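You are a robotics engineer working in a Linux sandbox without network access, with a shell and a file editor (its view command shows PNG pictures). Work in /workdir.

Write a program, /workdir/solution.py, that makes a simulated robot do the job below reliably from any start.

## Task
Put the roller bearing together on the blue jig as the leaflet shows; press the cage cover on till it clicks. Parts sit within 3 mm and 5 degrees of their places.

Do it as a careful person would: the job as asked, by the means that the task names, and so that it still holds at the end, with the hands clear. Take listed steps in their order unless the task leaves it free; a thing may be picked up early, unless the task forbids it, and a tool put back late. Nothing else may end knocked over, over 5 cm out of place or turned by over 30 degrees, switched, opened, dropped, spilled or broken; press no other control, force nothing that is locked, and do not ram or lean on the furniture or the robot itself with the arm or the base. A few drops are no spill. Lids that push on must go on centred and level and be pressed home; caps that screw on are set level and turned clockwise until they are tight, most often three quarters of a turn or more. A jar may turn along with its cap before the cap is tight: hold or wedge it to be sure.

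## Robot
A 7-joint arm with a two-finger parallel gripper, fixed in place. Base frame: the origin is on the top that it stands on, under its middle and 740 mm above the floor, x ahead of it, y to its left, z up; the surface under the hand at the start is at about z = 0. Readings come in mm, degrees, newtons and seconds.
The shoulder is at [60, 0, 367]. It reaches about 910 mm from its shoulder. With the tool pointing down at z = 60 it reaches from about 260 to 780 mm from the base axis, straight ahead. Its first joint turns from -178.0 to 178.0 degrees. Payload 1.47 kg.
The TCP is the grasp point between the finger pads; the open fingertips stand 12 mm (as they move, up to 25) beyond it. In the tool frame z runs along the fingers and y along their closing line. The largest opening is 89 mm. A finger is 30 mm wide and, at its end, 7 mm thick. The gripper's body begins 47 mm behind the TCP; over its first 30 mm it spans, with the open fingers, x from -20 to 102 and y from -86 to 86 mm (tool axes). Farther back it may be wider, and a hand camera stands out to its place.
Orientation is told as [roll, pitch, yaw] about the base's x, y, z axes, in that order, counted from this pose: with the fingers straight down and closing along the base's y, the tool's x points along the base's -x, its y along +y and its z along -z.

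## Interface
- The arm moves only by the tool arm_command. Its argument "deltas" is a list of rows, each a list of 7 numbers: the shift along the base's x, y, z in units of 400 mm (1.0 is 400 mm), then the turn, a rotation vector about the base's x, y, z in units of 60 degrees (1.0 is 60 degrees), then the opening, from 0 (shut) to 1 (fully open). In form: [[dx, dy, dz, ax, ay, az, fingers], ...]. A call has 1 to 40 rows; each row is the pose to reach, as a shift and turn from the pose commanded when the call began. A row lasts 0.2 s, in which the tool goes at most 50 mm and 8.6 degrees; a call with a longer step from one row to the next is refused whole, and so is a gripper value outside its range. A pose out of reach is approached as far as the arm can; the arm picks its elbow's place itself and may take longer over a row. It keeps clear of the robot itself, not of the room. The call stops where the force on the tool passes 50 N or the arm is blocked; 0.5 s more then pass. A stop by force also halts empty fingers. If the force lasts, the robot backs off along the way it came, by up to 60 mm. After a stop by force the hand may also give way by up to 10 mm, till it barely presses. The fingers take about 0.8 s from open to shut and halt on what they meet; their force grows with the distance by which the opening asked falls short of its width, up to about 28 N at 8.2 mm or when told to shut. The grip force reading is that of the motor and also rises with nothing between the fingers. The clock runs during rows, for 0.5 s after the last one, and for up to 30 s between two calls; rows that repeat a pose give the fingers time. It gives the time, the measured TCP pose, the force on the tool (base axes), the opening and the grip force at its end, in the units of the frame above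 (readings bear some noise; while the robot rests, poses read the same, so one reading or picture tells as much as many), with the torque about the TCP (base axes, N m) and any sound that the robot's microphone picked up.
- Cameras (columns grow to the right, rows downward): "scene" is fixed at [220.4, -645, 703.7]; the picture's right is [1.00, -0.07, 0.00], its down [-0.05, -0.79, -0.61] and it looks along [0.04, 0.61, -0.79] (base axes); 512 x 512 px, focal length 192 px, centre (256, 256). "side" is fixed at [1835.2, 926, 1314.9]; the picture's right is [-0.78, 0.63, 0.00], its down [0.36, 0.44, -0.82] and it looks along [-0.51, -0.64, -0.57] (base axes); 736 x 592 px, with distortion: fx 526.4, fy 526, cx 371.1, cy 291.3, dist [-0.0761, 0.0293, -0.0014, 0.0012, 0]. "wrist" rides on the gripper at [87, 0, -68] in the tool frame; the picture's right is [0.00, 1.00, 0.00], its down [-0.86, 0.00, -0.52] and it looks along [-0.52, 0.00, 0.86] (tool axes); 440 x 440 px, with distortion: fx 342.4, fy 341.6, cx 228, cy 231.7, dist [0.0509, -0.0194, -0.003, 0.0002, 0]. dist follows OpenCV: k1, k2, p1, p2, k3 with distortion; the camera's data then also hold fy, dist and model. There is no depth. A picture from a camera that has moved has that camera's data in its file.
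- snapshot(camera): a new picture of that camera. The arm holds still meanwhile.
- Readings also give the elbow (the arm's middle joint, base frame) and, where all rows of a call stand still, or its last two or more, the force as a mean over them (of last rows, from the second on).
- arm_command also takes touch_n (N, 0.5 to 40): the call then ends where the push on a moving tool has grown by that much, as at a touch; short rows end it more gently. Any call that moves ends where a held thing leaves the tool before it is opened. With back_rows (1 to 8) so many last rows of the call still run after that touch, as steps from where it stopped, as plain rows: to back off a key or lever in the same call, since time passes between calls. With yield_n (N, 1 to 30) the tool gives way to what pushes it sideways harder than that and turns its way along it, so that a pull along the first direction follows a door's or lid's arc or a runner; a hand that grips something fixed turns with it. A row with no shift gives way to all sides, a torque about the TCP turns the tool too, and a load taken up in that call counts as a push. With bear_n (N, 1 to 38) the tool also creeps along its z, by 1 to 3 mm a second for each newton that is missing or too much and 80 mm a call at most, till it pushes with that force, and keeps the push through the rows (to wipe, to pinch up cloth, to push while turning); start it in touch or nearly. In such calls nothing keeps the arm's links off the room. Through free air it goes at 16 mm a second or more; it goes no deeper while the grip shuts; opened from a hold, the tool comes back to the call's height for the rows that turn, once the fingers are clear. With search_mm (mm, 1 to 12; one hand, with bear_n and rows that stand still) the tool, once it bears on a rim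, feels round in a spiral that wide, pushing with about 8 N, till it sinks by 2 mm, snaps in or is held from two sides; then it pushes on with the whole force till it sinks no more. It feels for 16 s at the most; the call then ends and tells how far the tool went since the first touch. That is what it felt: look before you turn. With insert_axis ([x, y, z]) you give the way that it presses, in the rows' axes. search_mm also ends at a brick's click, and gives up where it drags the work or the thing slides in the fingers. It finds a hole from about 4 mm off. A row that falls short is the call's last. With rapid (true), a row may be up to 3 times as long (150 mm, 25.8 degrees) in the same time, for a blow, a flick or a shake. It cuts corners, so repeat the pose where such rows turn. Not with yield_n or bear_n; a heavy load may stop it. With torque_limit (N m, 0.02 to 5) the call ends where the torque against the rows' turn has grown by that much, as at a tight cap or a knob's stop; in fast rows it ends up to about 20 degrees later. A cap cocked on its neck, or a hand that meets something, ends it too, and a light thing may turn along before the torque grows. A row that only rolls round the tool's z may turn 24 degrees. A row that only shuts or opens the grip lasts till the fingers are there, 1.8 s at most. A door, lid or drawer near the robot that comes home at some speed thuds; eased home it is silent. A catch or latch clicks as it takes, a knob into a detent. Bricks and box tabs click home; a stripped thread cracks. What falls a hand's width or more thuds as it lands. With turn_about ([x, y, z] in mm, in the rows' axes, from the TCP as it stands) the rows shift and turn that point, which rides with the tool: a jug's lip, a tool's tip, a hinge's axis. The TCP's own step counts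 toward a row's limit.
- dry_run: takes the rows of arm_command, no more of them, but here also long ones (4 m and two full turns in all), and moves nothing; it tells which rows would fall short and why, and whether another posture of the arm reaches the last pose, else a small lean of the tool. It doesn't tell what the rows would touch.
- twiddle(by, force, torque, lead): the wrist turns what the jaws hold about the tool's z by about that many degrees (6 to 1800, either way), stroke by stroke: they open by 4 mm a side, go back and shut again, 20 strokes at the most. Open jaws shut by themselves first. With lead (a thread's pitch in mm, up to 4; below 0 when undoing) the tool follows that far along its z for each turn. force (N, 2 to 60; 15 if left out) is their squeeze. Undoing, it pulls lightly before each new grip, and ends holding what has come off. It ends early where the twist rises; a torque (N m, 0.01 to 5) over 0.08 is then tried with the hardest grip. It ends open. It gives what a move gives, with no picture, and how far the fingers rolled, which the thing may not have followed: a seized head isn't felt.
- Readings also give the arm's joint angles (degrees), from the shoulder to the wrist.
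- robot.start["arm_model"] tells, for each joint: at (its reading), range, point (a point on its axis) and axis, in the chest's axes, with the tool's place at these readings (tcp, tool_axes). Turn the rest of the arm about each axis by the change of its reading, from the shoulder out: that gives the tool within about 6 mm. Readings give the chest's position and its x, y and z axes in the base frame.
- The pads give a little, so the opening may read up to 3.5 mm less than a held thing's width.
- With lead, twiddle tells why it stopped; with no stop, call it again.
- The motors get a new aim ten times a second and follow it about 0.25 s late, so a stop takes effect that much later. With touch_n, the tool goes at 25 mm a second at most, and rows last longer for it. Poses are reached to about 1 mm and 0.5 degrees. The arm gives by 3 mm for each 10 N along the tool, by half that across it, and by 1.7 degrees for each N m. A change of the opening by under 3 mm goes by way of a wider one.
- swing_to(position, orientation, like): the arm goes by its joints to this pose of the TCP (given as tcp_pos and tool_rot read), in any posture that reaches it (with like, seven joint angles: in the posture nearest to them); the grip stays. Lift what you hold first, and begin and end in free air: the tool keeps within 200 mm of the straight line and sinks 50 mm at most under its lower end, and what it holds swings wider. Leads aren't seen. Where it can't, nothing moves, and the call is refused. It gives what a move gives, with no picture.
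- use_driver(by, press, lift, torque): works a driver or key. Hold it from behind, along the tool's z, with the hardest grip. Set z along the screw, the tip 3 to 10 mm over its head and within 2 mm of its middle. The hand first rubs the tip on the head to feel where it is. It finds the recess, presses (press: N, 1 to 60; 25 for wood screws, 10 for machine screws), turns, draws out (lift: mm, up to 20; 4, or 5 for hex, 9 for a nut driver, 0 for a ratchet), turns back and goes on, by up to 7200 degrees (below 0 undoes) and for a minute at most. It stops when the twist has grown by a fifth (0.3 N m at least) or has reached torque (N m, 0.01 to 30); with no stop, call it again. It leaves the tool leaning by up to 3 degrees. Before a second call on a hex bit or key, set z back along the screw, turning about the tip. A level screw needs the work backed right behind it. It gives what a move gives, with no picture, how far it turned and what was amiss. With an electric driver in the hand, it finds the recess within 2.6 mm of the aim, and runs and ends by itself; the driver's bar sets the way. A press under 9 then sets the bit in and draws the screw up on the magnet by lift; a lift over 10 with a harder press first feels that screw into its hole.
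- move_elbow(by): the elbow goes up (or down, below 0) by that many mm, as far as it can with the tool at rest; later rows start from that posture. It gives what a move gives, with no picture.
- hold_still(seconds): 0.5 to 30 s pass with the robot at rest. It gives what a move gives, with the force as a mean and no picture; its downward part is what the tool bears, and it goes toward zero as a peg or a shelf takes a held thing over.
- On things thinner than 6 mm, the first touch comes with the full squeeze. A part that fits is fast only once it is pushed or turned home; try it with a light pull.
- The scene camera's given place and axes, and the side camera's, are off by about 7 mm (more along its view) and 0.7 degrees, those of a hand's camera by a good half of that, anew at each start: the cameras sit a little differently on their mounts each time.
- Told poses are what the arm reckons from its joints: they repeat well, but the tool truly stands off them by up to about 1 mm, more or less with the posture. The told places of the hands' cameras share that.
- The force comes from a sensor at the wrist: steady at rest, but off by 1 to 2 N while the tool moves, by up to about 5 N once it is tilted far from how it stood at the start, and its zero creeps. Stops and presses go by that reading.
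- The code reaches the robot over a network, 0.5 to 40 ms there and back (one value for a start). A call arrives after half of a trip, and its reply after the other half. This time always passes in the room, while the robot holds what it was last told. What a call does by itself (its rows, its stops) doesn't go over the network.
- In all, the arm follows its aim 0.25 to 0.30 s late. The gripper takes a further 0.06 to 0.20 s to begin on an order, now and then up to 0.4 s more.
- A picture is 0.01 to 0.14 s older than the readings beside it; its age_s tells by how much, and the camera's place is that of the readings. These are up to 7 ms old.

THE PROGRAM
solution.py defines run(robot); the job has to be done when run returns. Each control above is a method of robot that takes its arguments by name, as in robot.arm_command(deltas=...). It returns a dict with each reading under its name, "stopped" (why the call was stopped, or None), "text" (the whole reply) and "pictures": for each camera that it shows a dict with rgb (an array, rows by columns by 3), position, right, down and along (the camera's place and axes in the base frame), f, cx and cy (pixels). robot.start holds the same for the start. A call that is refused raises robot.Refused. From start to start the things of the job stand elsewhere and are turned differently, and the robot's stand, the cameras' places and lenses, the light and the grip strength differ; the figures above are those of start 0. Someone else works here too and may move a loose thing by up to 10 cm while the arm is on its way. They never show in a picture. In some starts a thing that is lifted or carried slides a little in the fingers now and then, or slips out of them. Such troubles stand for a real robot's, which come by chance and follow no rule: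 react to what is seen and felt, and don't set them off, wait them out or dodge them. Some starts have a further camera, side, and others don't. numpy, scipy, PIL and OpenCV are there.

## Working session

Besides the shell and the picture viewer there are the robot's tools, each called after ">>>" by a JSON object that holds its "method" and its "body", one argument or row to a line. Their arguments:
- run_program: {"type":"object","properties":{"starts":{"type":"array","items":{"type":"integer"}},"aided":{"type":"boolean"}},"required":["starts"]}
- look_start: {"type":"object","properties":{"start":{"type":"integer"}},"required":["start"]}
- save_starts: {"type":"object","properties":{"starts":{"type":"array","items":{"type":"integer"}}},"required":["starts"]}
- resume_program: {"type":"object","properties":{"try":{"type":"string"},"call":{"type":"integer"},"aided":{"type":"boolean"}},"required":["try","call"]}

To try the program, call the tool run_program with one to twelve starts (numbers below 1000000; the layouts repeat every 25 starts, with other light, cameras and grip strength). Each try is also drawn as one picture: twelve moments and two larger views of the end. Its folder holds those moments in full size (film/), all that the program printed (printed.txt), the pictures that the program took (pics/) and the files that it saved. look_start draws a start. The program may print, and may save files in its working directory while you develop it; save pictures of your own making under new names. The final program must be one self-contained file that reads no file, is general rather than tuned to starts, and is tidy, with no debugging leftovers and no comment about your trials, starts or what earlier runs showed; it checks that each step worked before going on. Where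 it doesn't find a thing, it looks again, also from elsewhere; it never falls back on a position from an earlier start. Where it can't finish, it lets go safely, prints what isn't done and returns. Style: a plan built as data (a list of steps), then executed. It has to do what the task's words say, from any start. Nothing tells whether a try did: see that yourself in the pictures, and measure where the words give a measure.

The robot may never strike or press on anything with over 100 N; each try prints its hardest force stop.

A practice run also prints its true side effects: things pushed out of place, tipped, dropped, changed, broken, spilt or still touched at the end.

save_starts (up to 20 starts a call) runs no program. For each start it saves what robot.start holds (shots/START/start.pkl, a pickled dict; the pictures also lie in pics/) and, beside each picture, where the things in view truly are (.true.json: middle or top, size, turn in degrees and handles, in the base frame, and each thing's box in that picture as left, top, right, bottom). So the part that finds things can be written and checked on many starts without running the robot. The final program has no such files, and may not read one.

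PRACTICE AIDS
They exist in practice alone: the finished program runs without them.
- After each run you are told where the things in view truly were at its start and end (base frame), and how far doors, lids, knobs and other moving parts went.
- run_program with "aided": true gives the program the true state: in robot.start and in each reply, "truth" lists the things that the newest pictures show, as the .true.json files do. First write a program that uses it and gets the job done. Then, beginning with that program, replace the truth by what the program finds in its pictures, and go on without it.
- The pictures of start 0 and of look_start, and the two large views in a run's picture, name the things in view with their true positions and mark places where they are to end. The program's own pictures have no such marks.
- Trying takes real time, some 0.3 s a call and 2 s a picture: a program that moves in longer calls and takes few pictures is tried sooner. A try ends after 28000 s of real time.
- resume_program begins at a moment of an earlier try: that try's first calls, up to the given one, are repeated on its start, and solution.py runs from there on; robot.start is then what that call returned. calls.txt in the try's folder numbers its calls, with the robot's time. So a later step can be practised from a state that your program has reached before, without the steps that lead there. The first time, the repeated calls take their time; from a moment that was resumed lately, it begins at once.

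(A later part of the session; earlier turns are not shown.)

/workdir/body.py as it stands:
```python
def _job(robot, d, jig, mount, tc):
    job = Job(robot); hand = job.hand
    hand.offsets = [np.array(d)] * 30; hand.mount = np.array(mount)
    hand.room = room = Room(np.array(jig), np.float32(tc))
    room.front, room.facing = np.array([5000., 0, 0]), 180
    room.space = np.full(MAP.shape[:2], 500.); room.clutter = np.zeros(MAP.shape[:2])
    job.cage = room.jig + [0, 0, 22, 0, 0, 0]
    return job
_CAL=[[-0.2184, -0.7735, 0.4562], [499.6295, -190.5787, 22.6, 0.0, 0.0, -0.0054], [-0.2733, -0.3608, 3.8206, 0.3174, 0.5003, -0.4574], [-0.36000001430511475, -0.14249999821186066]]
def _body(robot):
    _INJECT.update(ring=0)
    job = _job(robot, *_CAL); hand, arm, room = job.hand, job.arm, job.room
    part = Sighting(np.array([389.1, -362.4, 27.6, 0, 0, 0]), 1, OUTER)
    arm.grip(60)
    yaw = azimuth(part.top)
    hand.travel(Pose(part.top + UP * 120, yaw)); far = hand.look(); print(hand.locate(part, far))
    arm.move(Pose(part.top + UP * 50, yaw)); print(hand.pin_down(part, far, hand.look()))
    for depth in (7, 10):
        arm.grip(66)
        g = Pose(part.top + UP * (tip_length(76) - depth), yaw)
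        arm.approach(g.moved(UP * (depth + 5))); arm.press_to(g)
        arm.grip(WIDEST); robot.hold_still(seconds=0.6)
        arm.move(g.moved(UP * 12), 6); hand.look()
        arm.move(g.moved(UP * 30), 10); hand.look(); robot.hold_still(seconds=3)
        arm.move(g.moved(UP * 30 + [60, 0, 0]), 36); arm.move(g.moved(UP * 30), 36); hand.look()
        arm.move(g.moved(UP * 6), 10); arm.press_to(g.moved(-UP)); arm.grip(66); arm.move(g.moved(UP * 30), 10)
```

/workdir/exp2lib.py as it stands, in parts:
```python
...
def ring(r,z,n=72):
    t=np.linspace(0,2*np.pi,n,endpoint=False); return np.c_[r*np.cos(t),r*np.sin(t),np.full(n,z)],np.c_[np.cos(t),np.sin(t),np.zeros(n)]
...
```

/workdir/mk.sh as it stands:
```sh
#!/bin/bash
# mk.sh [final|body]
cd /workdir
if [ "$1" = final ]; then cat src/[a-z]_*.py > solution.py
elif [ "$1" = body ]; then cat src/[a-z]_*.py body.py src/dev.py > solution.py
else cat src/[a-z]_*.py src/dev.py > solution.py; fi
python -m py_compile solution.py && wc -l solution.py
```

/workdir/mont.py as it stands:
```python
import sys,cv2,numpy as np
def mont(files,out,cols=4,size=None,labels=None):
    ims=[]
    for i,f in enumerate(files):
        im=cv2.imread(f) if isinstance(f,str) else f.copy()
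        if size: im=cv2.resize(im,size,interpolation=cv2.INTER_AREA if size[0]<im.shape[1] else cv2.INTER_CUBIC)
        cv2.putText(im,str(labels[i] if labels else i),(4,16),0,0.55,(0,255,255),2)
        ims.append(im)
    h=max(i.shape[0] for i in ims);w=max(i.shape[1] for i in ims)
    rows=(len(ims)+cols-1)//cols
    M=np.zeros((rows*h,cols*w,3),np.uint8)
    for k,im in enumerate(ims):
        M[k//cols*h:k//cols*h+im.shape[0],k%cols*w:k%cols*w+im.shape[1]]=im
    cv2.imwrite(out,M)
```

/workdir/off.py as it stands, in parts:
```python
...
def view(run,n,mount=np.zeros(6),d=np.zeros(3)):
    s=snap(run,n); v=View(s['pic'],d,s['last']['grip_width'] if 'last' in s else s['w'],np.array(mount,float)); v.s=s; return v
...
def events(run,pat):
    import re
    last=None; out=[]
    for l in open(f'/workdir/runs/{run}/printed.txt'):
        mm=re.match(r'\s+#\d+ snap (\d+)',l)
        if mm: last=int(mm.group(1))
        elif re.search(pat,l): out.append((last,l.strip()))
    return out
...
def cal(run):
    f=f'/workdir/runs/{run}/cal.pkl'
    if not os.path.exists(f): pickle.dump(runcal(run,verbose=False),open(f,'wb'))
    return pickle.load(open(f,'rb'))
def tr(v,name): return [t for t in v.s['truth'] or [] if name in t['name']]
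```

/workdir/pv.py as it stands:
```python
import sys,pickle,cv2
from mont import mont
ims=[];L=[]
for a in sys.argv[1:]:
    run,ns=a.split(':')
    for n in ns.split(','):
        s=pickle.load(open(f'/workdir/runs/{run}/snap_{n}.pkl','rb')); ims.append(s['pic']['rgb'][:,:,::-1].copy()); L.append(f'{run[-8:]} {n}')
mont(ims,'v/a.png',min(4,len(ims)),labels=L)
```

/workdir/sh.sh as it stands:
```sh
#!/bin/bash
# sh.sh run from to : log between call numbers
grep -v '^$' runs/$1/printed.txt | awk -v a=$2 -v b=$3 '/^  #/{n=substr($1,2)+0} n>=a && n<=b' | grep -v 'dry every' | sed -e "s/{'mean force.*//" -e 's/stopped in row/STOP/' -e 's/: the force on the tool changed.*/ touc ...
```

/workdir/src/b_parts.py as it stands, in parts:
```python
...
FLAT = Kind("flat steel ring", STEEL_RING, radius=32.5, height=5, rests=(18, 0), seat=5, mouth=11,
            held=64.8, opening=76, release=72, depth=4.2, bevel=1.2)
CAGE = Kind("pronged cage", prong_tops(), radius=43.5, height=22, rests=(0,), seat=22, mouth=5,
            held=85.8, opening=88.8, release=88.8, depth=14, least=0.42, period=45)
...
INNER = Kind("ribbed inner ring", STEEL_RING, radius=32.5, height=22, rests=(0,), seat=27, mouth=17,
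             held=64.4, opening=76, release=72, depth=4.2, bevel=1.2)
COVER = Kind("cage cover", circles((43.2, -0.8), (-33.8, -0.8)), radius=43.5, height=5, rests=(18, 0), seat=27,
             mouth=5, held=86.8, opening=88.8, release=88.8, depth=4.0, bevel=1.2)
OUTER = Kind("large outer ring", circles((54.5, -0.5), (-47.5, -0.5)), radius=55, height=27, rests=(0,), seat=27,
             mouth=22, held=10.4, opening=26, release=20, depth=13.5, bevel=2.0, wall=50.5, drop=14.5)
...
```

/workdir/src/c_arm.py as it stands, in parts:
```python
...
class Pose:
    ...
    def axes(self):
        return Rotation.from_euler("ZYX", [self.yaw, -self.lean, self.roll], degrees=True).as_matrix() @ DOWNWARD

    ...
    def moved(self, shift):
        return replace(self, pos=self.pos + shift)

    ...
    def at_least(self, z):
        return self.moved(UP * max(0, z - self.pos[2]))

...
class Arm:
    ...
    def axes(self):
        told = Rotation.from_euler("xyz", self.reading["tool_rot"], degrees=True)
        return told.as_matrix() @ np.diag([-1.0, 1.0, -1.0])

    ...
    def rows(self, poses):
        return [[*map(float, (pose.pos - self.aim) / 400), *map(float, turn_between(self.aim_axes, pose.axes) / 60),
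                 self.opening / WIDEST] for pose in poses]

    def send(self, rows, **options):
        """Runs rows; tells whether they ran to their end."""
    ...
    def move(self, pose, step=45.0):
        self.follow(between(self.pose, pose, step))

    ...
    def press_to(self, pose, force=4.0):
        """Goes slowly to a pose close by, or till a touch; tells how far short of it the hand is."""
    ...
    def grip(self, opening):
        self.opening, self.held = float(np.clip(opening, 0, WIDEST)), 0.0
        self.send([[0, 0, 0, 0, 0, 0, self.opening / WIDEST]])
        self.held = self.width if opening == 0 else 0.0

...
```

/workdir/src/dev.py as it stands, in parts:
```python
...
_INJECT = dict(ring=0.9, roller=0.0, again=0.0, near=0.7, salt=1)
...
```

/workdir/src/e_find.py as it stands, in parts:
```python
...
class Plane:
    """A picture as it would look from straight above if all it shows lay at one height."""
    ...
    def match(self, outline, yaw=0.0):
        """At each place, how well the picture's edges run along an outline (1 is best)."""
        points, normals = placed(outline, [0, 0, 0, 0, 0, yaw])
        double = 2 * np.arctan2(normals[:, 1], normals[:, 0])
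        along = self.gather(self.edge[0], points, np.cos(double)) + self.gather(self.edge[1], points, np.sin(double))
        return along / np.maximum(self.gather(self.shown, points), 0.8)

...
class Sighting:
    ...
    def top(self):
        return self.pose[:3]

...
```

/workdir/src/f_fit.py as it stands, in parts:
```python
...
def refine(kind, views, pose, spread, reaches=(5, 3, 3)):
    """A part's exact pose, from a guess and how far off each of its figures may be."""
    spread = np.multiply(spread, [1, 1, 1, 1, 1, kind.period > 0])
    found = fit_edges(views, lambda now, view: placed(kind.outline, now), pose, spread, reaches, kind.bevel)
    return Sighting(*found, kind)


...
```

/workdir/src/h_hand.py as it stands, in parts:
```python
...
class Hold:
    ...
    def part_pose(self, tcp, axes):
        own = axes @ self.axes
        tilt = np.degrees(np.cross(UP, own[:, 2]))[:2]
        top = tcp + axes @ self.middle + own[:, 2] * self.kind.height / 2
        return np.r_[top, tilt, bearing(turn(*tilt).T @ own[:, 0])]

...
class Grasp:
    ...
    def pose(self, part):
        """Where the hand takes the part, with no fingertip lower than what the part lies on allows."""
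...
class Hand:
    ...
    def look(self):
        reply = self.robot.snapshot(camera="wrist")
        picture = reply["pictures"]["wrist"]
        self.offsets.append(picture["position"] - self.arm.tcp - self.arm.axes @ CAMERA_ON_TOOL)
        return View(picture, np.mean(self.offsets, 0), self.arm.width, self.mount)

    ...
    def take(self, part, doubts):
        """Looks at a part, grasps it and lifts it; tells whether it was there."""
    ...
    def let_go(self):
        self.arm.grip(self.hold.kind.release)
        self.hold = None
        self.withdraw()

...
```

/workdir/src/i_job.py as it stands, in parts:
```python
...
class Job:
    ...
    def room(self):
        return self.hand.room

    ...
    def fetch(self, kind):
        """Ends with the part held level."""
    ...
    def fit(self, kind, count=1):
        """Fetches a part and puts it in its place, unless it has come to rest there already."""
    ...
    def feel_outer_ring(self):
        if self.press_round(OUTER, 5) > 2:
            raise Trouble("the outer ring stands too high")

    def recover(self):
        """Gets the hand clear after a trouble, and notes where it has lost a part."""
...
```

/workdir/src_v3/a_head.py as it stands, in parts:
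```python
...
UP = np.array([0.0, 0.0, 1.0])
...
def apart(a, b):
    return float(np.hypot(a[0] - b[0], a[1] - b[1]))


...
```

```bash
cd /workdir && ls -d runs/02[4-9]*; ./sh.sh 025_start307 0 100 150; python pv.py 025_start307:3,4,5,6,7,8
```

```text
runs/024_start307
runs/025_start307
  #1 1  t619.9 [338.5 -369.9 85.4] [-0.1 18.0 119.8] F[0.3 -0.1 -0.1] w59.5 g0.0 J[-47 24 -8 144 -16 -5 22]  
  #3 4  t622.0 [388.2 -363.5 147.7] [-0.1 0.0 132.3] F[0.1 -0.1 -0.2] w59.5 g0.2 J[-62 20 14 124 -8 36 6]  
  #4 snap 1
True
  #5 3  t623.3 [389.5 -361.1 77.1] [0.0 0.0 132.3] F[0.4 -0.3 0.0] w59.5 g0.1 J[-59 30 10 124 -12 27 8]  
  #6 snap 2
   pin large outer ring 0.07 27.6 [0. 0.] 0.97
True
  #7 1  t624.3 [389.5 -361.1 77.2] [0.0 0.0 132.3] F[0.1 -0.3 0.2] w65.5 g0.1 J[-59 30 10 124 -12 27 8]  
  #8 5  t625.9 [389.7 -361.9 49.2] [0.0 0.1 132.3] F[0.3 -0.1 0.0] w65.5 g0.0 J[-58 34 9 123 -12 24 9]  
  #9 4  t627.2 [389.5 -360.9 49.1] [0.0 0.1 132.3] F[0.1 -0.1 0.0] w65.5 g0.1 J[-57 34 9 123 -12 24 9]  
  #10 4  t628.6 [390.3 -361.0 49.3] [0.0 0.1 132.3] F[0.2 -0.2 0.0] w65.5 g0.0 J[-57 34 9 123 -12 24 9]  
  #11 6 {'touch_n': 4.0} t630.3 [389.3 -361.0 37.2] [0.0 0.0 132.3] F[-0.1 -0.2 -0.1] w65.5 g0.1 J[-57 36 8 122 -13 22 9]  
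  #12 1  t631.5 [390.3 -361.9 39.1] [0.0 0.2 132.3] F[0.7 -0.4 2.6] w89.2 g0.1 J[-57 36 8 122 -13 22 9]  
  #13 hold_ 0 {'seconds': 0.6} t632.6 [390.2 -361.8 39.2] [0.0 0.1 132.3] F[0.4 -0.4 2.7] w89.2 g0.7 J[-57 36 8 122 -13 22 9]  
  #14 3  t633.8 [389.7 -361.2 49.4] [0.0 0.0 132.3] F[0.4 -0.3 -0.5] w88.8 g0.1 J[-57 34 9 123 -12 24 9]  
  #15 snap 3
  #16 3  t635.0 [389.1 -361.2 67.1] [0.0 0.0 132.3] F[0.1 0.0 0.0] w88.8 g0.0 J[-58 32 9 123 -11 26 8]  
  #17 snap 4
  #18 hold_ 0 {'seconds': 3} t638.5 [389.3 -361.3 67.1] [0.0 0.0 132.3] F[0.2 -0.2 -0.1] w88.8 g0.1 J[-58 32 9 123 -11 26 8]  
  #19 3  t639.7 [450.1 -361.5 67.4] [0.0 0.0 132.3] F[0.2 -0.1 -0.3] w88.8 g0.1 J[-54 37 11 113 -13 31 14]  
  #20 3  t640.8 [389.7 -361.5 67.1] [0.0 0.1 132.3] F[0.1 0.0 -0.3] w88.8 g0.2 J[-59 32 10 123 -12 26 9]  
  #21 snap 5
  #22 4  t642.2 [390.0 -361.6 42.6] [0.0 0.0 132.3] F[0.1 -0.1 -0.2] w88.8 g0.2 J[-58 36 9 122 -13 23 10]  
  #23 4 {'touch_n': 4.0} t643.5 [390.1 -361.4 39.5] [0.0 0.0 132.3] F[0.2 0.1 0.5] w88.8 g0.4 J[-57 36 9 122 -13 23 10] STOP 4 touch
  #24 1  t644.6 [393.3 -363.3 44.9] [-0.5 0.7 132.3] F[2.3 0.5 7.1] w67.6 g3.1 J[-58 36 9 122 -13 22 9]  
  #25 4  t646.0 [389.5 -360.8 66.6] [0.0 0.0 132.3] F[0.3 0.0 0.0] w66.0 g0.1 J[-58 32 10 123 -12 26 9]  
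  #26 1  t646.8 [389.7 -360.9 67.7] [0.0 0.0 132.3] F[0.0 -0.1 -0.1] w66.0 g0.1 J[-58 32 10 123 -12 26 9]  
  #27 4  t648.1 [390.3 -361.2 49.6] [0.0 0.0 132.3] F[0.0 -0.1 -0.3] w65.5 g0.0 J[-57 34 9 123 -12 24 9]  
  #28 7 {'touch_n': 4.0} t649.3 [390.3 -361.4 47.0] [0.0 0.0 132.3] F[0.2 -0.2 0.3] w66.0 g0.2 J[-57 35 9 122 -12 24 9] STOP 3 touch
  #29 1  t650.4 [390.3 -361.4 46.9] [0.0 0.0 132.3] F[0.2 -0.4 -0.1] w88.8 g0.2 J[-57 35 9 122 -12 24 9]  
  #30 hold_ 0 {'seconds': 0.6} t651.6 [390.3 -361.4 46.9] [0.0 0.0 132.3] F[0.0 -0.2 -0.2] w88.8 g0.0 J[-57 35 9 122 -12 24 9]  
  #31 2  t652.5 [390.4 -361.4 45.9] [0.0 0.0 132.3] F[0.1 0.0 0.0] w88.8 g0.0 J[-57 35 9 122 -13 23 9]  
  #32 snap 6
  #33 3  t653.7 [389.8 -361.5 64.3] [0.0 0.0 132.3] F[0.0 0.1 -0.3] w88.8 g0.1 J[-58 32 10 123 -12 26 8]  
  #34 snap 7
  #35 hold_ 0 {'seconds': 3} t657.2 [390.0 -361.4 64.2] [0.0 0.0 132.3] F[0.2 -0.4 -0.3] w88.8 g0.0 J[-58 32 10 123 -12 26 8]  
  #36 3  t658.4 [449.5 -360.9 64.1] [0.0 0.0 132.3] F[0.3 -0.3 -0.2] w88.8 g0.0 J[-52 37 9 113 -11 30 13]  
  #37 3  t659.6 [390.1 -361.2 64.5] [0.0 0.1 132.3] F[0.1 -0.1 -0.2] w88.8 g0.1 J[-57 32 9 123 -11 25 8]  
  #38 snap 8
  #39 4  t661.0 [389.8 -361.6 40.7] [0.0 0.0 132.3] F[0.0 0.3 0.1] w88.8 g0.0 J[-56 36 8 122 -12 23 8]  
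  #40 4 {'touch_n': 4.0} t662.3 [390.1 -361.4 33.2] [0.0 0.0 132.3] F[0.4 0.6 -0.3] w88.8 g0.7 J[-56 37 7 122 -12 22 8]  
  #41 1  t663.5 [390.5 -361.3 33.5] [-0.2 0.0 132.3] F[1.2 0.5 0.1] w66.5 g1.0 J[-56 37 7 122 -12 22 8]  
  #42 5  t665.0 [389.6 -361.2 64.0] [0.0 0.0 132.3] F[0.1 -0.3 -0.2] w66.0 g0.0 J[-57 32 8 123 -10 25 8]  
cpu 0.2
```

View /workdir/v/a.png

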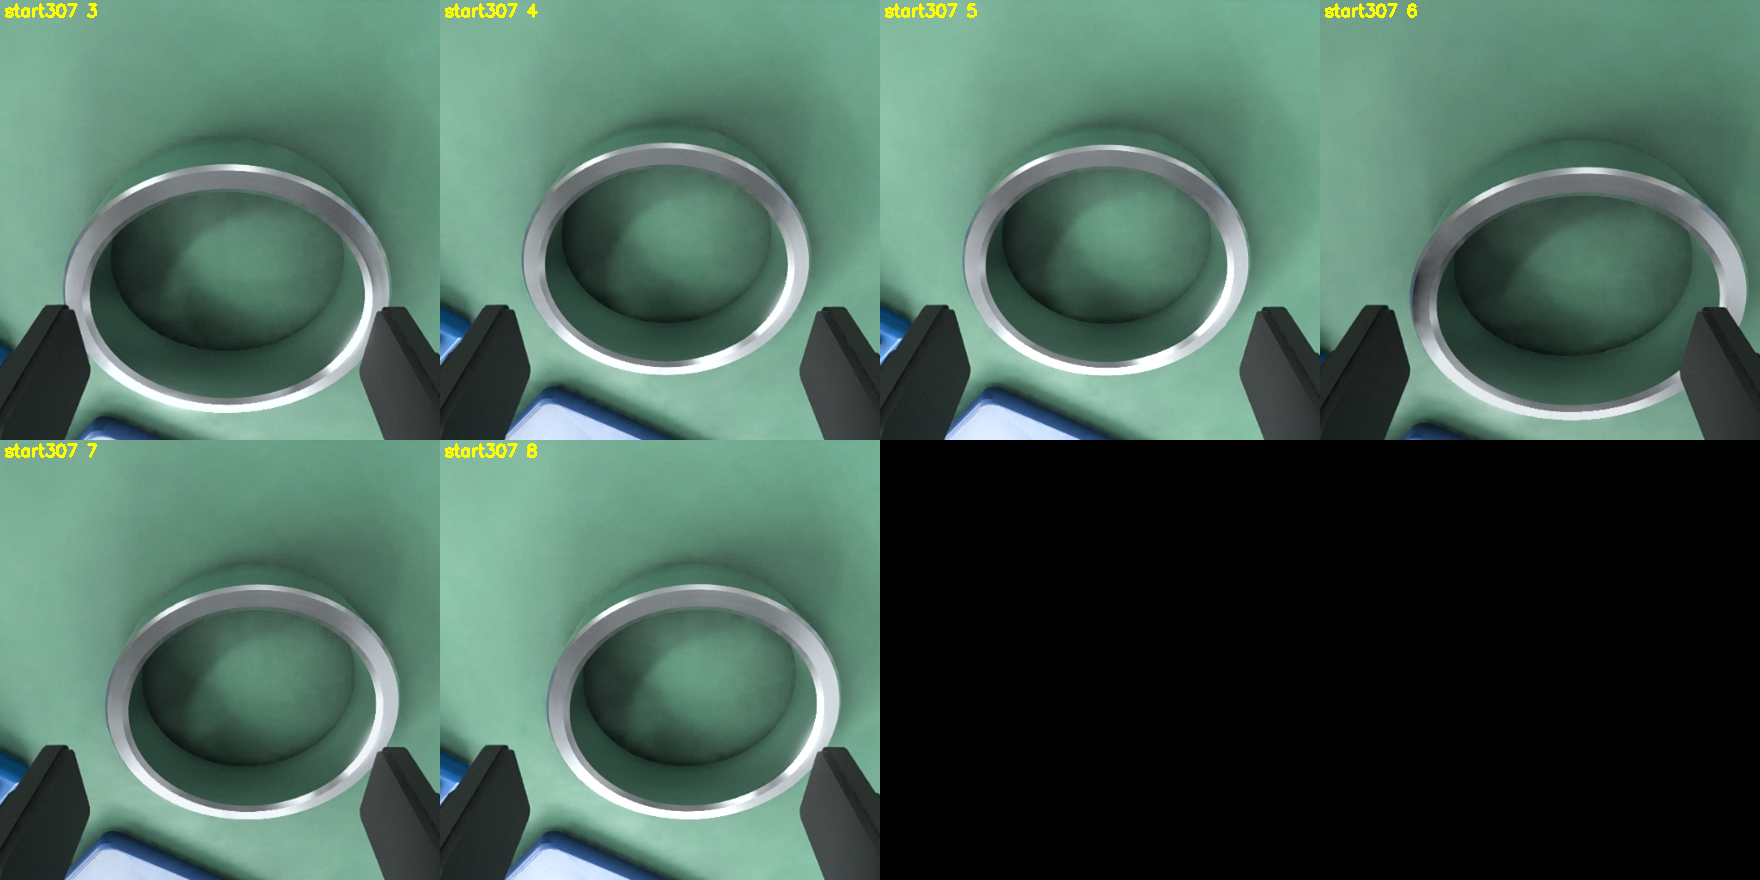

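```bash
cd /workdir && python - <<'EOF'
s=open('body.py').read(); s=s[:s.index('def _body')]
s+='''def _body(robot):
    _INJECT.update(ring=0)
    job = _job(robot, *_CAL); hand, arm, room = job.hand, job.arm, job.room
    room.built = np.array([46.5, 27]); room.parts = [Sighting(np.array([389.1, -362.4, 27.6, 0, 0, 0]), 1, OUTER)]
    job.wanted = [OUTER]
    for depth in (15, 15, 16.5, 16.5, 18, 18, 21, 18):
        object.__setattr__(OUTER, 'depth', depth); object.__setattr__(OUTER, 'drop', depth + 1)
        try:
            job.fetch(OUTER); p = arm.pose
            arm.move(p.moved([-100, 0, 0]), 36); arm.move(p, 36); robot.hold_still(seconds=4)
            v = hand.look(); k = hand.hold.part_pose(v.tcp, v.tool_axes)
            f = refine(OUTER, [v], k, [1, 1, 3, 4, 4, 0], (7, 4, 3))
            print('   DEPTH', depth, 'w', arm.width, ((f.top - k[:3]) @ v.tool_axes).round(1), 'tilt', round(f.tilt, 1), round(f.score, 2))
            arm.move(p.moved(-UP * 45), 12); arm.press_to(p.moved(-UP * 64)); room.parts = [Sighting(np.r_[k[:2], 27.6, 0, 0, 0], 1, OUTER)]; hand.let_go()
        except Trouble as e:
            print('   DEPTH', depth, e); job.recover()
    job.unsure = False; job.fit(OUTER); job.feel_outer_ring()
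'''
open('body.py','w').write(s)
EOF
./mk.sh body
```

```text
1455 solution.py
```

>>> {"method": "resume_program", "body": {
  "try": "023_start307",
  "call": 540,
  "aided": true
}}

```text
start 307: the program ran to its end; ended at 890 s after 211 calls; force stops 0; side effects: none; picture: runs/026_start307/film.png
truly, at the start (base frame, mm): flat steel ring middle [682.0, -287.0, 21.0], turned 22.0 degrees; pronged cage middle [377.0, -52.0, 11.0], turned -162.0 degrees; ribbed inner ring middle [601.0, -64.0, 11.0], turned 105.0 degrees; large outer ring middle [805.0, -49.0, 14.0], turned 44.0 degrees; bearing roller middle [251.0, -173.0, 13.0], turned 73.0 degrees; bearing roller middle [261.0, -24.0, 9.0], turned -61.0 degrees; bearing roller middle [376.0, -457.0, 9.0], turned -166.0 degrees; bearing roller middle [181.0, -172.0, 13.0], turned 78.0 degrees; bearing roller middle [505.0, -343.0, 9.0], turned -3.0 degrees; bearing roller middle [322.0, -314.0, 9.0], turned -159.0 degrees; bearing roller middle [485.0, -78.0, 9.0], turned 168.0 degrees; bearing roller middle [472.0, -396.0, 9.0], turned 142.0 degrees; cage cover middle [789.0, -243.0, 20.0], turned 22.0 degrees; leaflet middle [485.0, 129.0, 133.0], turned -3.0 degrees
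truly, at the end (base frame, mm): pronged cage middle [501.0, -191.0, 33.0], turned -179.0 degrees; ribbed inner ring middle [500.0, -190.0, 38.0], turned 61.0 degrees; large outer ring middle [500.0, -192.0, 36.0], turned 73.0 degrees; bearing roller middle [501.0, -228.0, 36.0], turned -104.0 degrees; bearing roller middle [537.0, -191.0, 36.0], turned 34.0 degrees; bearing roller middle [464.0, -192.0, 36.0], turned -61.0 degrees; bearing roller middle [527.0, -217.0, 36.0], turned -146.0 degrees; bearing roller middle [475.0, -217.0, 36.0], turned 149.0 degrees; cage cover middle [501.0, -191.0, 47.0], turned 97.0 degrees; shallow tray middle [262.0, -196.0, 6.0], turned 4.0 degrees; ring rest middle [743.0, -262.0, 9.0], turned 22.0 degrees; leaflet middle [485.0, 129.0, 133.0], turned -3.0 degrees
```

```bash
cd /workdir && grep -v "^  #\|^$\|   pin" runs/026_start307/printed.txt | cut -c1-200; ./sh.sh 026_start307 0 1000 150 | grep -A14 "   hold"
```

```text
   DEPTH 15 w 10.3 [ 0.2 -0.3  1. ] tilt 1.1 0.73
   DEPTH 15 the part slipped out of the fingers
   askew large outer ring (array([ 389.5, -360.4,   24.9,   -0. ,    0. ,    0. ]), 1.0)
   DEPTH 16.5 w 10.3 [0.3 0.3 1.4] tilt 1.9 0.73
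   DEPTH 16.5 the part slipped out of the fingers
   askew large outer ring (array([ 291.3, -366.9,   24.6,   -0. ,   -0. ,    0. ]), 1.0)
   DEPTH 18 w 10.8 [0.2 0.3 1. ] tilt 2.3 0.76
   DEPTH 18 w 10.3 [0.2 0.3 0.9] tilt 2.2 0.73
   DEPTH 21 w 10.3 [0.  0.4 0.2] tilt 1.5 0.63
   DEPTH 18 the part slipped out of the fingers
   askew large outer ring (array([ 237.5, -373.4,   25.1,    0. ,   -0. ,    0. ]), 1.0)
   hold large outer ring [ 0.54 -0.45 -0.  ] 0.35
   slid [ 0.06 -0.13  1.17] 0.73
   short 0.14
   seated large outer ring [-0.12 -1.66  0.  ] 0.92
   round [-0.1  0.   0.   0.1]
cpu 24.9
   hold large outer ring [ 0.54 -0.45 -0.  ] 0.35
   slid [ 0.06 -0.13  1.17] 0.73
  #185 4  t854.0 [534.6 -156.2 81.4] [-0.1 -0.1 135.0] F[0.2 -0.3 -5.5] w10.8 g20.0 J[-38 32 19 121 -20 30 41]  
  #186 4  t855.4 [535.2 -154.7 81.4] [-0.1 -0.1 135.0] F[0.2 -0.5 -5.7] w10.8 g19.9 J[-38 32 19 121 -20 30 41]  
  #187 4  t856.7 [534.8 -155.2 81.5] [-0.1 -0.1 135.0] F[-0.2 -0.4 -5.5] w10.8 g19.3 J[-38 32 19 121 -20 30 41]  
  #188 4 {'touch_n': 5} t858.1 [535.4 -155.2 74.4] [0.0 -0.1 135.0] F[-0.1 -0.6 -5.7] w10.8 g20.1 J[-37 33 18 120 -20 29 41]  
  #189 2 {'touch_n': 7} t859.2 [535.4 -155.0 76.1] [0.0 -0.1 135.0] F[0.3 -0.9 -5.9] w10.8 g19.4 J[-37 33 18 120 -20 30 41]  
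   short 0.14
  #190 1  t860.9 [535.7 -154.2 76.1] [0.0 -0.1 135.0] F[0.1 -0.4 -0.5] w20.4 g0.1 J[-37 33 18 120 -20 30 41]  
  #191 4  t862.3 [535.1 -153.9 83.2] [0.0 -0.1 135.0] F[0.0 -0.4 -0.4] w20.4 g0.1 J[-38 32 19 121 -20 30 41]  
  #193 4  t863.8 [471.1 -161.5 157.1] [0.0 -0.1 135.0] F[0.4 -0.3 -0.7] w20.4 g0.1 J[-47 13 25 134 -9 35 30]  
  #194 snap 34
   seated large outer ring [-0.12 -1.66  0.  ] 0.92
  #195 1  t864.8 [471.1 -161.5 157.0] [0.0 -0.1 135.0] F[0.1 -0.5 -0.7] w0.0 g14.5 J[-46 13 25 134 -9 35 30]  
  #197 16  t868.6 [548.7 -210.7 93.6] [-0.1 0.0 -113.5] F[0.0 -0.3 -0.3] w0.0 g15.1 J[-58 40 36 112 -36 40 -66]  
```

```bash
cd /workdir && ./sh.sh 026_start307 0 1000 130 | grep -B7 "slipped" | cut -c1-140; ./sh.sh 026_start307 0 1000 130 | grep -B9 "DEPTH 21"
```

```text
  #27 4  t653.1 [426.7 -325.1 68.3] [0.1 -0.1 134.8] F[0.2 -0.2 -0.5] w25.9 g0.1 J[-50 32 8 123 -10 26 11]  
  #28 snap 5
   pin large outer ring 0.34 27.6 [0. 0.] 0.99
  #29 4  t654.5 [426.3 -325.3 55.1] [0.1 -0.1 134.8] F[0.0 -0.1 -0.1] w25.9 g0.0 J[-50 34 8 123 -10 24 11]  
  #30 8 {'touch_n': 4.0} t656.7 [426.5 -325.5 36.9] [0.1 -0.1 134.8] F[0.3 0.0 -0.3] w25.9 g0.1 J[-49 36 7 122 -11 22 11]  
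  #31 1  t657.8 [426.4 -325.7 36.9] [0.1 -0.1 134.8] F[-0.2 -0.8 -0.1] w10.3 g19.8 J[-49 36 7 122 -11 22 11]  
  #32 7  t660.1 [426.1 -325.2 94.3] [0.0 0.1 134.9] F[0.1 -0.2 -0.3] w0.0 g15.6 J[-52 28 10 124 -10 29 11] STOP 7: the held thing 
   DEPTH 15 the part slipped out of the fingers
--
  #72 4  t708.7 [441.0 -363.2 54.9] [0.0 0.1 90.0] F[0.1 -0.2 -0.2] w25.9 g0.1 J[-51 38 7 114 -9 28 53]  
  #73 4  t710.0 [440.5 -362.8 54.8] [0.0 0.1 90.0] F[0.2 -0.1 -0.2] w25.9 g0.0 J[-51 38 7 114 -9 28 53]  
  #74 4  t711.4 [440.1 -363.1 55.1] [0.0 0.1 90.0] F[0.0 0.0 -0.2] w25.9 g0.0 J[-51 38 7 114 -9 28 53]  
  #75 9 {'touch_n': 4.0} t713.8 [440.2 -363.4 36.5] [0.0 0.1 90.0] F[0.1 -0.3 -0.2] w25.9 g0.0 J[-50 40 6 114 -9 26 53]  
  #76 1  t714.9 [440.0 -363.2 35.3] [0.0 0.1 90.0] F[-1.0 0.0 -0.2] w10.3 g19.9 J[-50 41 6 114 -9 26 53]  
  #77 7  t716.9 [440.3 -362.7 92.1] [0.0 -0.2 90.0] F[0.3 -0.5 -5.5] w11.2 g20.2 J[-51 33 7 115 -7 33 51]  
  #78 4  t718.4 [340.9 -362.9 95.4] [0.4 -0.1 90.0] F[-0.2 -0.2 -0.4] w0.0 g15.9 J[-60 23 8 131 -7 27 43] STOP 4: the held thing l
   DEPTH 16.5 the part slipped out of the fingers
--
  #154 snap 27
   pin large outer ring 0.22 27.6 [0. 0.] 0.98
  #155 4  t818.2 [248.0 -396.7 55.3] [0.0 0.1 120.0] F[0.0 -0.5 -0.2] w26.4 g0.1 J[-50 28 -13 134 18 19 -18]  
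  #156 10 {'touch_n': 4.0} t820.7 [247.6 -395.9 33.8] [0.0 0.1 120.0] F[-0.1 -0.8 -0.2] w26.4 g0.1 J[-51 32 -11 133 20 16 -20]  
  #157 1  t821.9 [247.8 -395.8 33.9] [-0.1 0.1 120.1] F[0.7 -0.3 0.3] w10.3 g19.9 J[-51 32 -10 133 20 16 -20]  
  #158 7  t823.9 [247.6 -395.8 90.5] [0.0 0.0 120.0] F[0.3 -0.4 -5.7] w10.3 g19.7 J[-47 22 -16 135 15 24 -16]  
  #159 4  t825.2 [147.8 -395.8 91.6] [-0.1 0.2 120.1] F[0.0 -0.6 -0.3] w0.0 g14.8 J[-57 18 -18 142 16 21 -30]  
   DEPTH 18 the part slipped out of the fingers
   pin large outer ring 0.3 27.6 [0. 0.] 0.93
  #136 4  t791.0 [248.3 -395.3 55.0] [-0.1 -0.1 119.9] F[0.1 -0.4 -0.2] w26.4 g0.0 J[-51 28 -12 134 17 19 -17]  
  #137 11 {'touch_n': 4.0} t793.8 [247.4 -394.9 30.9] [-0.1 -0.1 119.9] F[-0.1 -0.8 -0.7] w26.4 g0.1 J[-53 32 -9 133 19 16 -18]  
  #138 1  t795.3 [247.6 -394.8 30.8] [-0.1 -0.1 120.0] F[0.6 0.2 -0.4] w10.3 g19.7 J[-53 32 -9 133 19 16 -18]  
  #139 8  t797.5 [247.4 -394.7 88.0] [0.1 -0.1 119.9] F[0.2 -0.3 -5.6] w10.3 g19.8 J[-48 22 -15 135 14 24 -14]  
  #140 4  t798.8 [147.8 -395.0 87.6] [0.1 0.0 119.9] F[0.5 -0.5 -6.1] w10.3 g19.5 J[-58 19 -17 142 15 21 -28]  
  #141 4  t800.4 [247.4 -395.1 87.9] [-0.2 0.0 120.0] F[0.0 -0.5 -5.7] w10.3 g20.1 J[-48 22 -15 135 14 24 -15]  
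  #142 hold_ 0 {'seconds': 4} t804.9 [247.2 -395.1 88.0] [-0.2 0.0 120.0] F[0.1 -0.6 -5.6] w10.3 g19.6 J[-48 22 -15 135 14 24 -15]
  #143 snap 25
   DEPTH 21 w 10.3 [0.  0.4 0.2] tilt 1.5 0.63
```

```bash
cd /workdir && grep "   hold" runs/023_start307/printed.txt | cut -c1-80; python - <<'EOF'
s=open('body.py').read(); s=s[:s.index('def _body')]
s+='''def _body(robot):
    _INJECT.update(ring=0)
    job = _job(robot, *_CAL); hand, arm, room = job.hand, job.arm, job.room
    room.built = np.array([46.5, 27]); part = Sighting(np.array([389.1, -362.4, 27.6, 0, 0, 0]), 1, OUTER)
    job.wanted = [OUTER]
    hand.withdraw = lambda: None
    for depth in (13.5, 18, 24) * 6:
        object.__setattr__(OUTER, 'depth', depth); room.parts = [part]; log = []
        try:
            if not hand.take(part, 0): print('   DEPTH not there'); break
            p = arm.pose
            for dz in (4, 12, 30, 58, 58.5, 58, 58.5, 58):
                arm.send(arm.rows([p.moved(UP * dz)])); arm.aim = p.pos + UP * dz
                v = hand.look(); k = hand.hold.part_pose(v.tcp, v.tool_axes)
                f = refine(OUTER, [v], k, [1, 1, 4, 6, 6, 0], (14, 7, 4, 3))
                log.append((arm.width, round(f.tilt, 1), round(f.top[2] - k[2], 1)))
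            arm.move(p.moved(UP * 12), 12); arm.press_to(p.moved(-UP * 4)); hand.let_go()
        except Trouble as e:
            log.append(str(e)); hand.hold = None; arm.grip(20)
        print('   DEPTH', depth, grasp_side(part, p), log)
        arm.move(arm.pose.at_least(100), 20)
def grasp_side(part, p): return int(np.sign((p.pos - part.top) @ p.axes[:, 1]))
'''
open('body.py','w').write(s)
EOF
./mk.sh body
```

```text
   hold flat steel ring [-0.17 -0.23 -0.  ] 0.95
   hold roller [-0.82  0.03  0.  ] 1.0
   hold roller [-0.24  0.16 -0.  ] 1.0
   hold roller [ 0.16  0.12 -0.  ] 1.0
   hold roller [-0.11  0.03  0.  ] 1.0
   hold roller [-0.59  0.02  0.  ] 1.0
   hold roller [-0.26 -0.01  0.  ] 1.0
   hold roller [ 0.09  0.05 -0.  ] 1.0
   hold roller [-0.29  0.03 -0.  ] 1.0
   hold ribbed inner ring [ 0.45 -0.02  0.  ] 0.94
   hold cage cover [-0.14  0.31 -0.  ] 0.75
   hold large outer ring [ 1.16  0.02 -0.01] 0.56
1460 solution.py
```

>>> {"method": "resume_program", "body": {
  "try": "023_start307",
  "call": 540,
  "aided": true
}}

```text
start 307: the program ran to its end; ended at 1018 s after 488 calls; force stops 0; side effects: none; picture: runs/027_start307/film.png
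truly, at the start (base frame, mm): flat steel ring middle [682.0, -287.0, 21.0], turned 22.0 degrees; pronged cage middle [377.0, -52.0, 11.0], turned -162.0 degrees; ribbed inner ring middle [601.0, -64.0, 11.0], turned 105.0 degrees; large outer ring middle [805.0, -49.0, 14.0], turned 44.0 degrees; bearing roller middle [251.0, -173.0, 13.0], turned 73.0 degrees; bearing roller middle [261.0, -24.0, 9.0], turned -61.0 degrees; bearing roller middle [376.0, -457.0, 9.0], turned -166.0 degrees; bearing roller middle [181.0, -172.0, 13.0], turned 78.0 degrees; bearing roller middle [505.0, -343.0, 9.0], turned -3.0 degrees; bearing roller middle [322.0, -314.0, 9.0], turned -159.0 degrees; bearing roller middle [485.0, -78.0, 9.0], turned 168.0 degrees; bearing roller middle [472.0, -396.0, 9.0], turned 142.0 degrees; cage cover middle [789.0, -243.0, 20.0], turned 22.0 degrees; leaflet middle [485.0, 129.0, 133.0], turned -3.0 degrees
truly, at the end (base frame, mm): pronged cage middle [501.0, -191.0, 33.0], turned -179.0 degrees; ribbed inner ring middle [500.0, -191.0, 38.0], turned 61.0 degrees; large outer ring middle [438.0, -386.0, 14.0], turned 108.0 degrees; bearing roller middle [501.0, -228.0, 36.0], turned -105.0 degrees; bearing roller middle [463.0, -192.0, 36.0], turned -62.0 degrees; bearing roller middle [474.0, -218.0, 36.0], turned 148.0 degrees; cage cover middle [501.0, -191.0, 47.0], turned 97.0 degrees; shallow tray middle [262.0, -196.0, 6.0], turned 4.0 degrees; ring rest middle [743.0, -262.0, 9.0], turned 22.0 degrees
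```

```bash
cd /workdir && grep -v "^  #\|^$\|   pin" runs/027_start307/printed.txt | sed 's/np.float64(\([^)]*\))/\1/g' | cut -c1-220
```

```text
   DEPTH 13.5 -1 [(10.3, 1.8, -1.3), (11.2, 3.3, -3.1), (12.4, 2.7, -2.6), 'the part slipped out of the fingers']
   DEPTH 18 -1 [(10.3, 1.3, -0.0), (10.3, 1.1, -0.5), (10.3, 1.5, 0.1), (12.0, 2.9, -4.5), 'the part slipped out of the fingers']
   DEPTH 24 -1 [(10.3, 1.5, -0.6), (10.3, 1.7, -1.1), (10.3, 1.3, -0.9), (10.3, 1.2, -1.1), (10.3, 1.2, -1.1), (10.3, 1.3, -1.0), (10.3, 1.1, -1.1), (10.3, 1.1, -1.2)]
   DEPTH 13.5 -1 [(10.3, 1.0, -1.2), (11.2, 2.9, -3.2), (12.4, 6.1, -0.1), 'the part slipped out of the fingers']
   DEPTH 18 -1 [(10.3, 2.1, -0.6), (10.3, 2.3, -1.5), (10.3, 2.8, -0.8), (10.3, 2.0, -1.4), (10.3, 2.2, -1.2), (10.3, 2.5, -1.1), (10.3, 2.4, -1.1), (10.3, 2.3, -1.2)]
   DEPTH 24 -1 [(10.0, 1.9, -0.4), (10.3, 1.5, -0.8), (10.3, 2.0, -0.5), (10.3, 1.8, -0.7), (10.3, 1.7, -0.8), (10.3, 1.8, -0.7), (10.3, 1.7, -0.7), (10.3, 1.7, -0.8)]
   DEPTH 13.5 -1 [(10.0, 2.2, -1.6), (10.8, 3.5, -3.2), (12.4, 2.6, -3.3), 'the part slipped out of the fingers']
   DEPTH 18 -1 [(10.3, 1.8, 0.3), (10.3, 1.1, -0.3), (10.3, 2.0, 0.2), (10.3, 1.2, -0.3), (10.3, 1.2, -0.3), (10.3, 1.2, -0.3), (10.3, 1.1, -0.3), (10.3, 1.2, -0.2)]
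   DEPTH 24 -1 [(10.3, 1.6, -0.6), (10.3, 1.5, -0.7), (10.3, 1.9, -0.3), (10.3, 1.5, -0.6), (10.3, 1.4, -0.6), (10.3, 1.5, -0.6), (10.3, 1.5, -0.6), (10.3, 1.5, -0.6)]
   DEPTH 13.5 -1 [(10.3, 1.1, -1.0), (10.8, 2.1, -2.4), (12.4, 3.0, -4.9), 'the part slipped out of the fingers']
   DEPTH 18 -1 [(10.3, 2.1, -0.9), (10.3, 2.2, -1.9), (10.3, 2.1, -1.4), (10.3, 2.0, -1.6), (10.3, 1.9, -1.6), (10.3, 1.9, -1.7), (10.3, 1.9, -1.7), (10.3, 1.9, -1.7)]
   DEPTH 24 -1 [(10.3, 1.6, -1.3), (10.3, 1.3, -1.3), (10.3, 2.5, -0.5), (10.3, 2.0, -0.9), (10.3, 2.0, -0.8), (10.3, 1.9, -0.9), (10.3, 1.9, -0.9), (10.3, 2.0, -0.9)]
   DEPTH 13.5 -1 [(10.3, 1.5, -1.3), (10.8, 3.7, -3.2), (12.4, 3.0, -3.6), 'the part slipped out of the fingers']
   DEPTH 18 -1 [(10.3, 1.5, -0.3), (10.3, 1.1, -0.2), (10.3, 1.9, 0.2), (16.8, 4.0, -3.5), 'the part slipped out of the fingers']
   DEPTH 24 1 [(10.3, 1.7, -0.6), (10.3, 2.1, -0.3), (10.3, 1.9, -0.7), (10.3, 2.1, -0.8), (10.3, 2.1, -0.7), (10.3, 2.1, -0.8), (10.3, 2.1, -0.7), (10.3, 2.0, -0.8)]
   DEPTH 13.5 1 [(10.3, 1.0, -1.3), (10.8, 3.2, -3.2), (12.0, 4.6, 0.9), 'the part slipped out of the fingers']
   DEPTH 18 1 [(10.3, 2.0, 0.1), (10.3, 1.8, 0.0), (10.3, 1.4, -0.2), 'the part slipped out of the fingers']
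   DEPTH 24 -1 [(10.3, 1.8, -1.0), (10.3, 1.6, -1.2), (10.3, 2.1, -0.7), (10.3, 1.8, -1.0), (10.3, 1.8, -1.0), (10.3, 1.8, -1.0), (10.3, 1.8, -0.9), (10.3, 1.8, -0.9)]
cpu 35.9
```

```bash
cd /workdir && cat > t27.py <<'EOF'
from off import *
K={k.name:k for k in (FLAT,CAGE,INNER,COVER,OUTER)}
def support(view,ring):
    plane=Plane(view,ring.top,ring.kind.radius+8)
    m=plane.match(ring.kind.outline,ring.pose[5]); c=len(m)//2
    return m[c-1:c+2,c-1:c+2].max()
res={}
for d in sorted(glob.glob('runs/02[23]_*')+glob.glob('runs/01[79]_*')):
    run=os.path.basename(d)
    if not os.path.exists(d+'/snap_33.pkl'): continue
    try: off,jig,m,tc=cal(run)
    except Exception as e: continue
    ev=events(run,'   seated |== lower the inner')
    for n,l in [(22,'')]+ev:
        v=view(run,n,m,off)
        if not v.s['truth']: continue
        for name,kind in K.items():
            t=tr(v,name); seat=jig+[0,0,kind.seat,0,0,0]
            ok=bool(t) and apart(t[0]['centre'],jig)<3 and t[0]['tilt']<2 and abs(t[0]['foot_top_z'][1]-22-kind.seat)<2.5
            prev={FLAT:n==22,CAGE:'flat' in l,INNER:'== lower' in l,COVER:'seated ribbed' in l,OUTER:'cover' in l}[kind]
            if not ('seated '+name in l or prev): continue
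            f=refine(kind,[v],seat,[2,2,0,0,0,3],(7,4,3))
            if apart(f.top,seat)>2.6 and not ok: continue
            res.setdefault((name,ok),[]).append((round(support(v,f),2),round(f.score,2),run[-3:],n))
for k in sorted(res):
    r=sorted(res[k],reverse=not k[1]); print(k,len(r),r[:6])
EOF
python t27.py | sed 's/np.float[0-9]*(\([^)]*\))/\1/g'
```

```text
('cage cover', False) 33 [(0.54, 0.71, 'rt5', 77), (0.52, 0.65, '231', 75), (0.51, 0.6, '237', 88), (0.5, 0.74, '233', 77), (0.5, 0.57, '227', 89), (0.49, 0.65, '305', 101)]
('cage cover', True) 17 [(0.95, 0.91, '231', 81), (0.95, 0.93, '233', 83), (0.95, 0.95, '234', 90), (0.95, 0.97, '311', 135), (0.95, 0.99, '235', 81), (0.95, 0.99, '237', 92)]
('flat steel ring', False) 25 [(0.53, 0.61, '231', 22), (0.53, 0.54, '227', 22), (0.52, 0.55, '311', 22), (0.52, 0.53, 't17', 22), (0.52, 0.51, 'rt5', 22), (0.51, 0.88, '314', 22)]
('flat steel ring', True) 22 [(0.85, 0.88, 't17', 35), (0.86, 0.89, '227', 35), (0.87, 0.88, '233', 35), (0.88, 0.89, 'rt5', 35), (0.89, 0.9, '226', 35), (0.89, 0.91, 'rt0', 35)]
('large outer ring', False) 36 [(0.58, 0.63, '311', 135), (0.57, 0.46, '227', 95), (0.56, 0.37, '229', 83), (0.53, 0.67, '231', 81), (0.53, 0.62, '311', 136), (0.53, 0.48, '233', 83)]
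('large outer ring', True) 17 [(0.84, 0.93, '233', 87), (0.87, 0.93, '237', 98), (0.87, 0.96, '307', 130), (0.87, 0.97, 'rt3', 86), (0.88, 0.92, 't17', 99), (0.89, 0.95, '311', 139)]
('pronged cage', False) 31 [(0.11, 0.2, '235', 35), (0.11, 0.0, '305', 34), (0.1, 0.47, '300', 35), (0.1, 0.21, 'rt3', 35), (0.1, 0.18, '231', 35), (0.1, 0.13, '238', 35)]
('pronged cage', True) 22 [(0.65, 0.58, '314', 74), (0.79, 0.92, 'rt5', 39), (0.8, 0.72, '227', 39), (0.81, 0.95, '311', 46), (0.82, 0.71, '305', 47), (0.82, 0.79, '235', 39)]
('ribbed inner ring', False) 21 [(0.36, 0.7, 'rt0', 77), (0.35, 0.56, '241', 80), (0.35, 0.51, '246', 74), (0.33, 0.69, '300', 111), (0.33, 0.67, '235', 73), (0.33, 0.56, '231', 71)]
('ribbed inner ring', True) 19 [(0.67, 0.98, '307', 88), (0.68, 0.99, '246', 78), (0.7, 0.96, '300', 127), (0.7, 0.98, '229', 75), (0.7, 0.98, '233', 77), (0.7, 1.0, '311', 88)]
```

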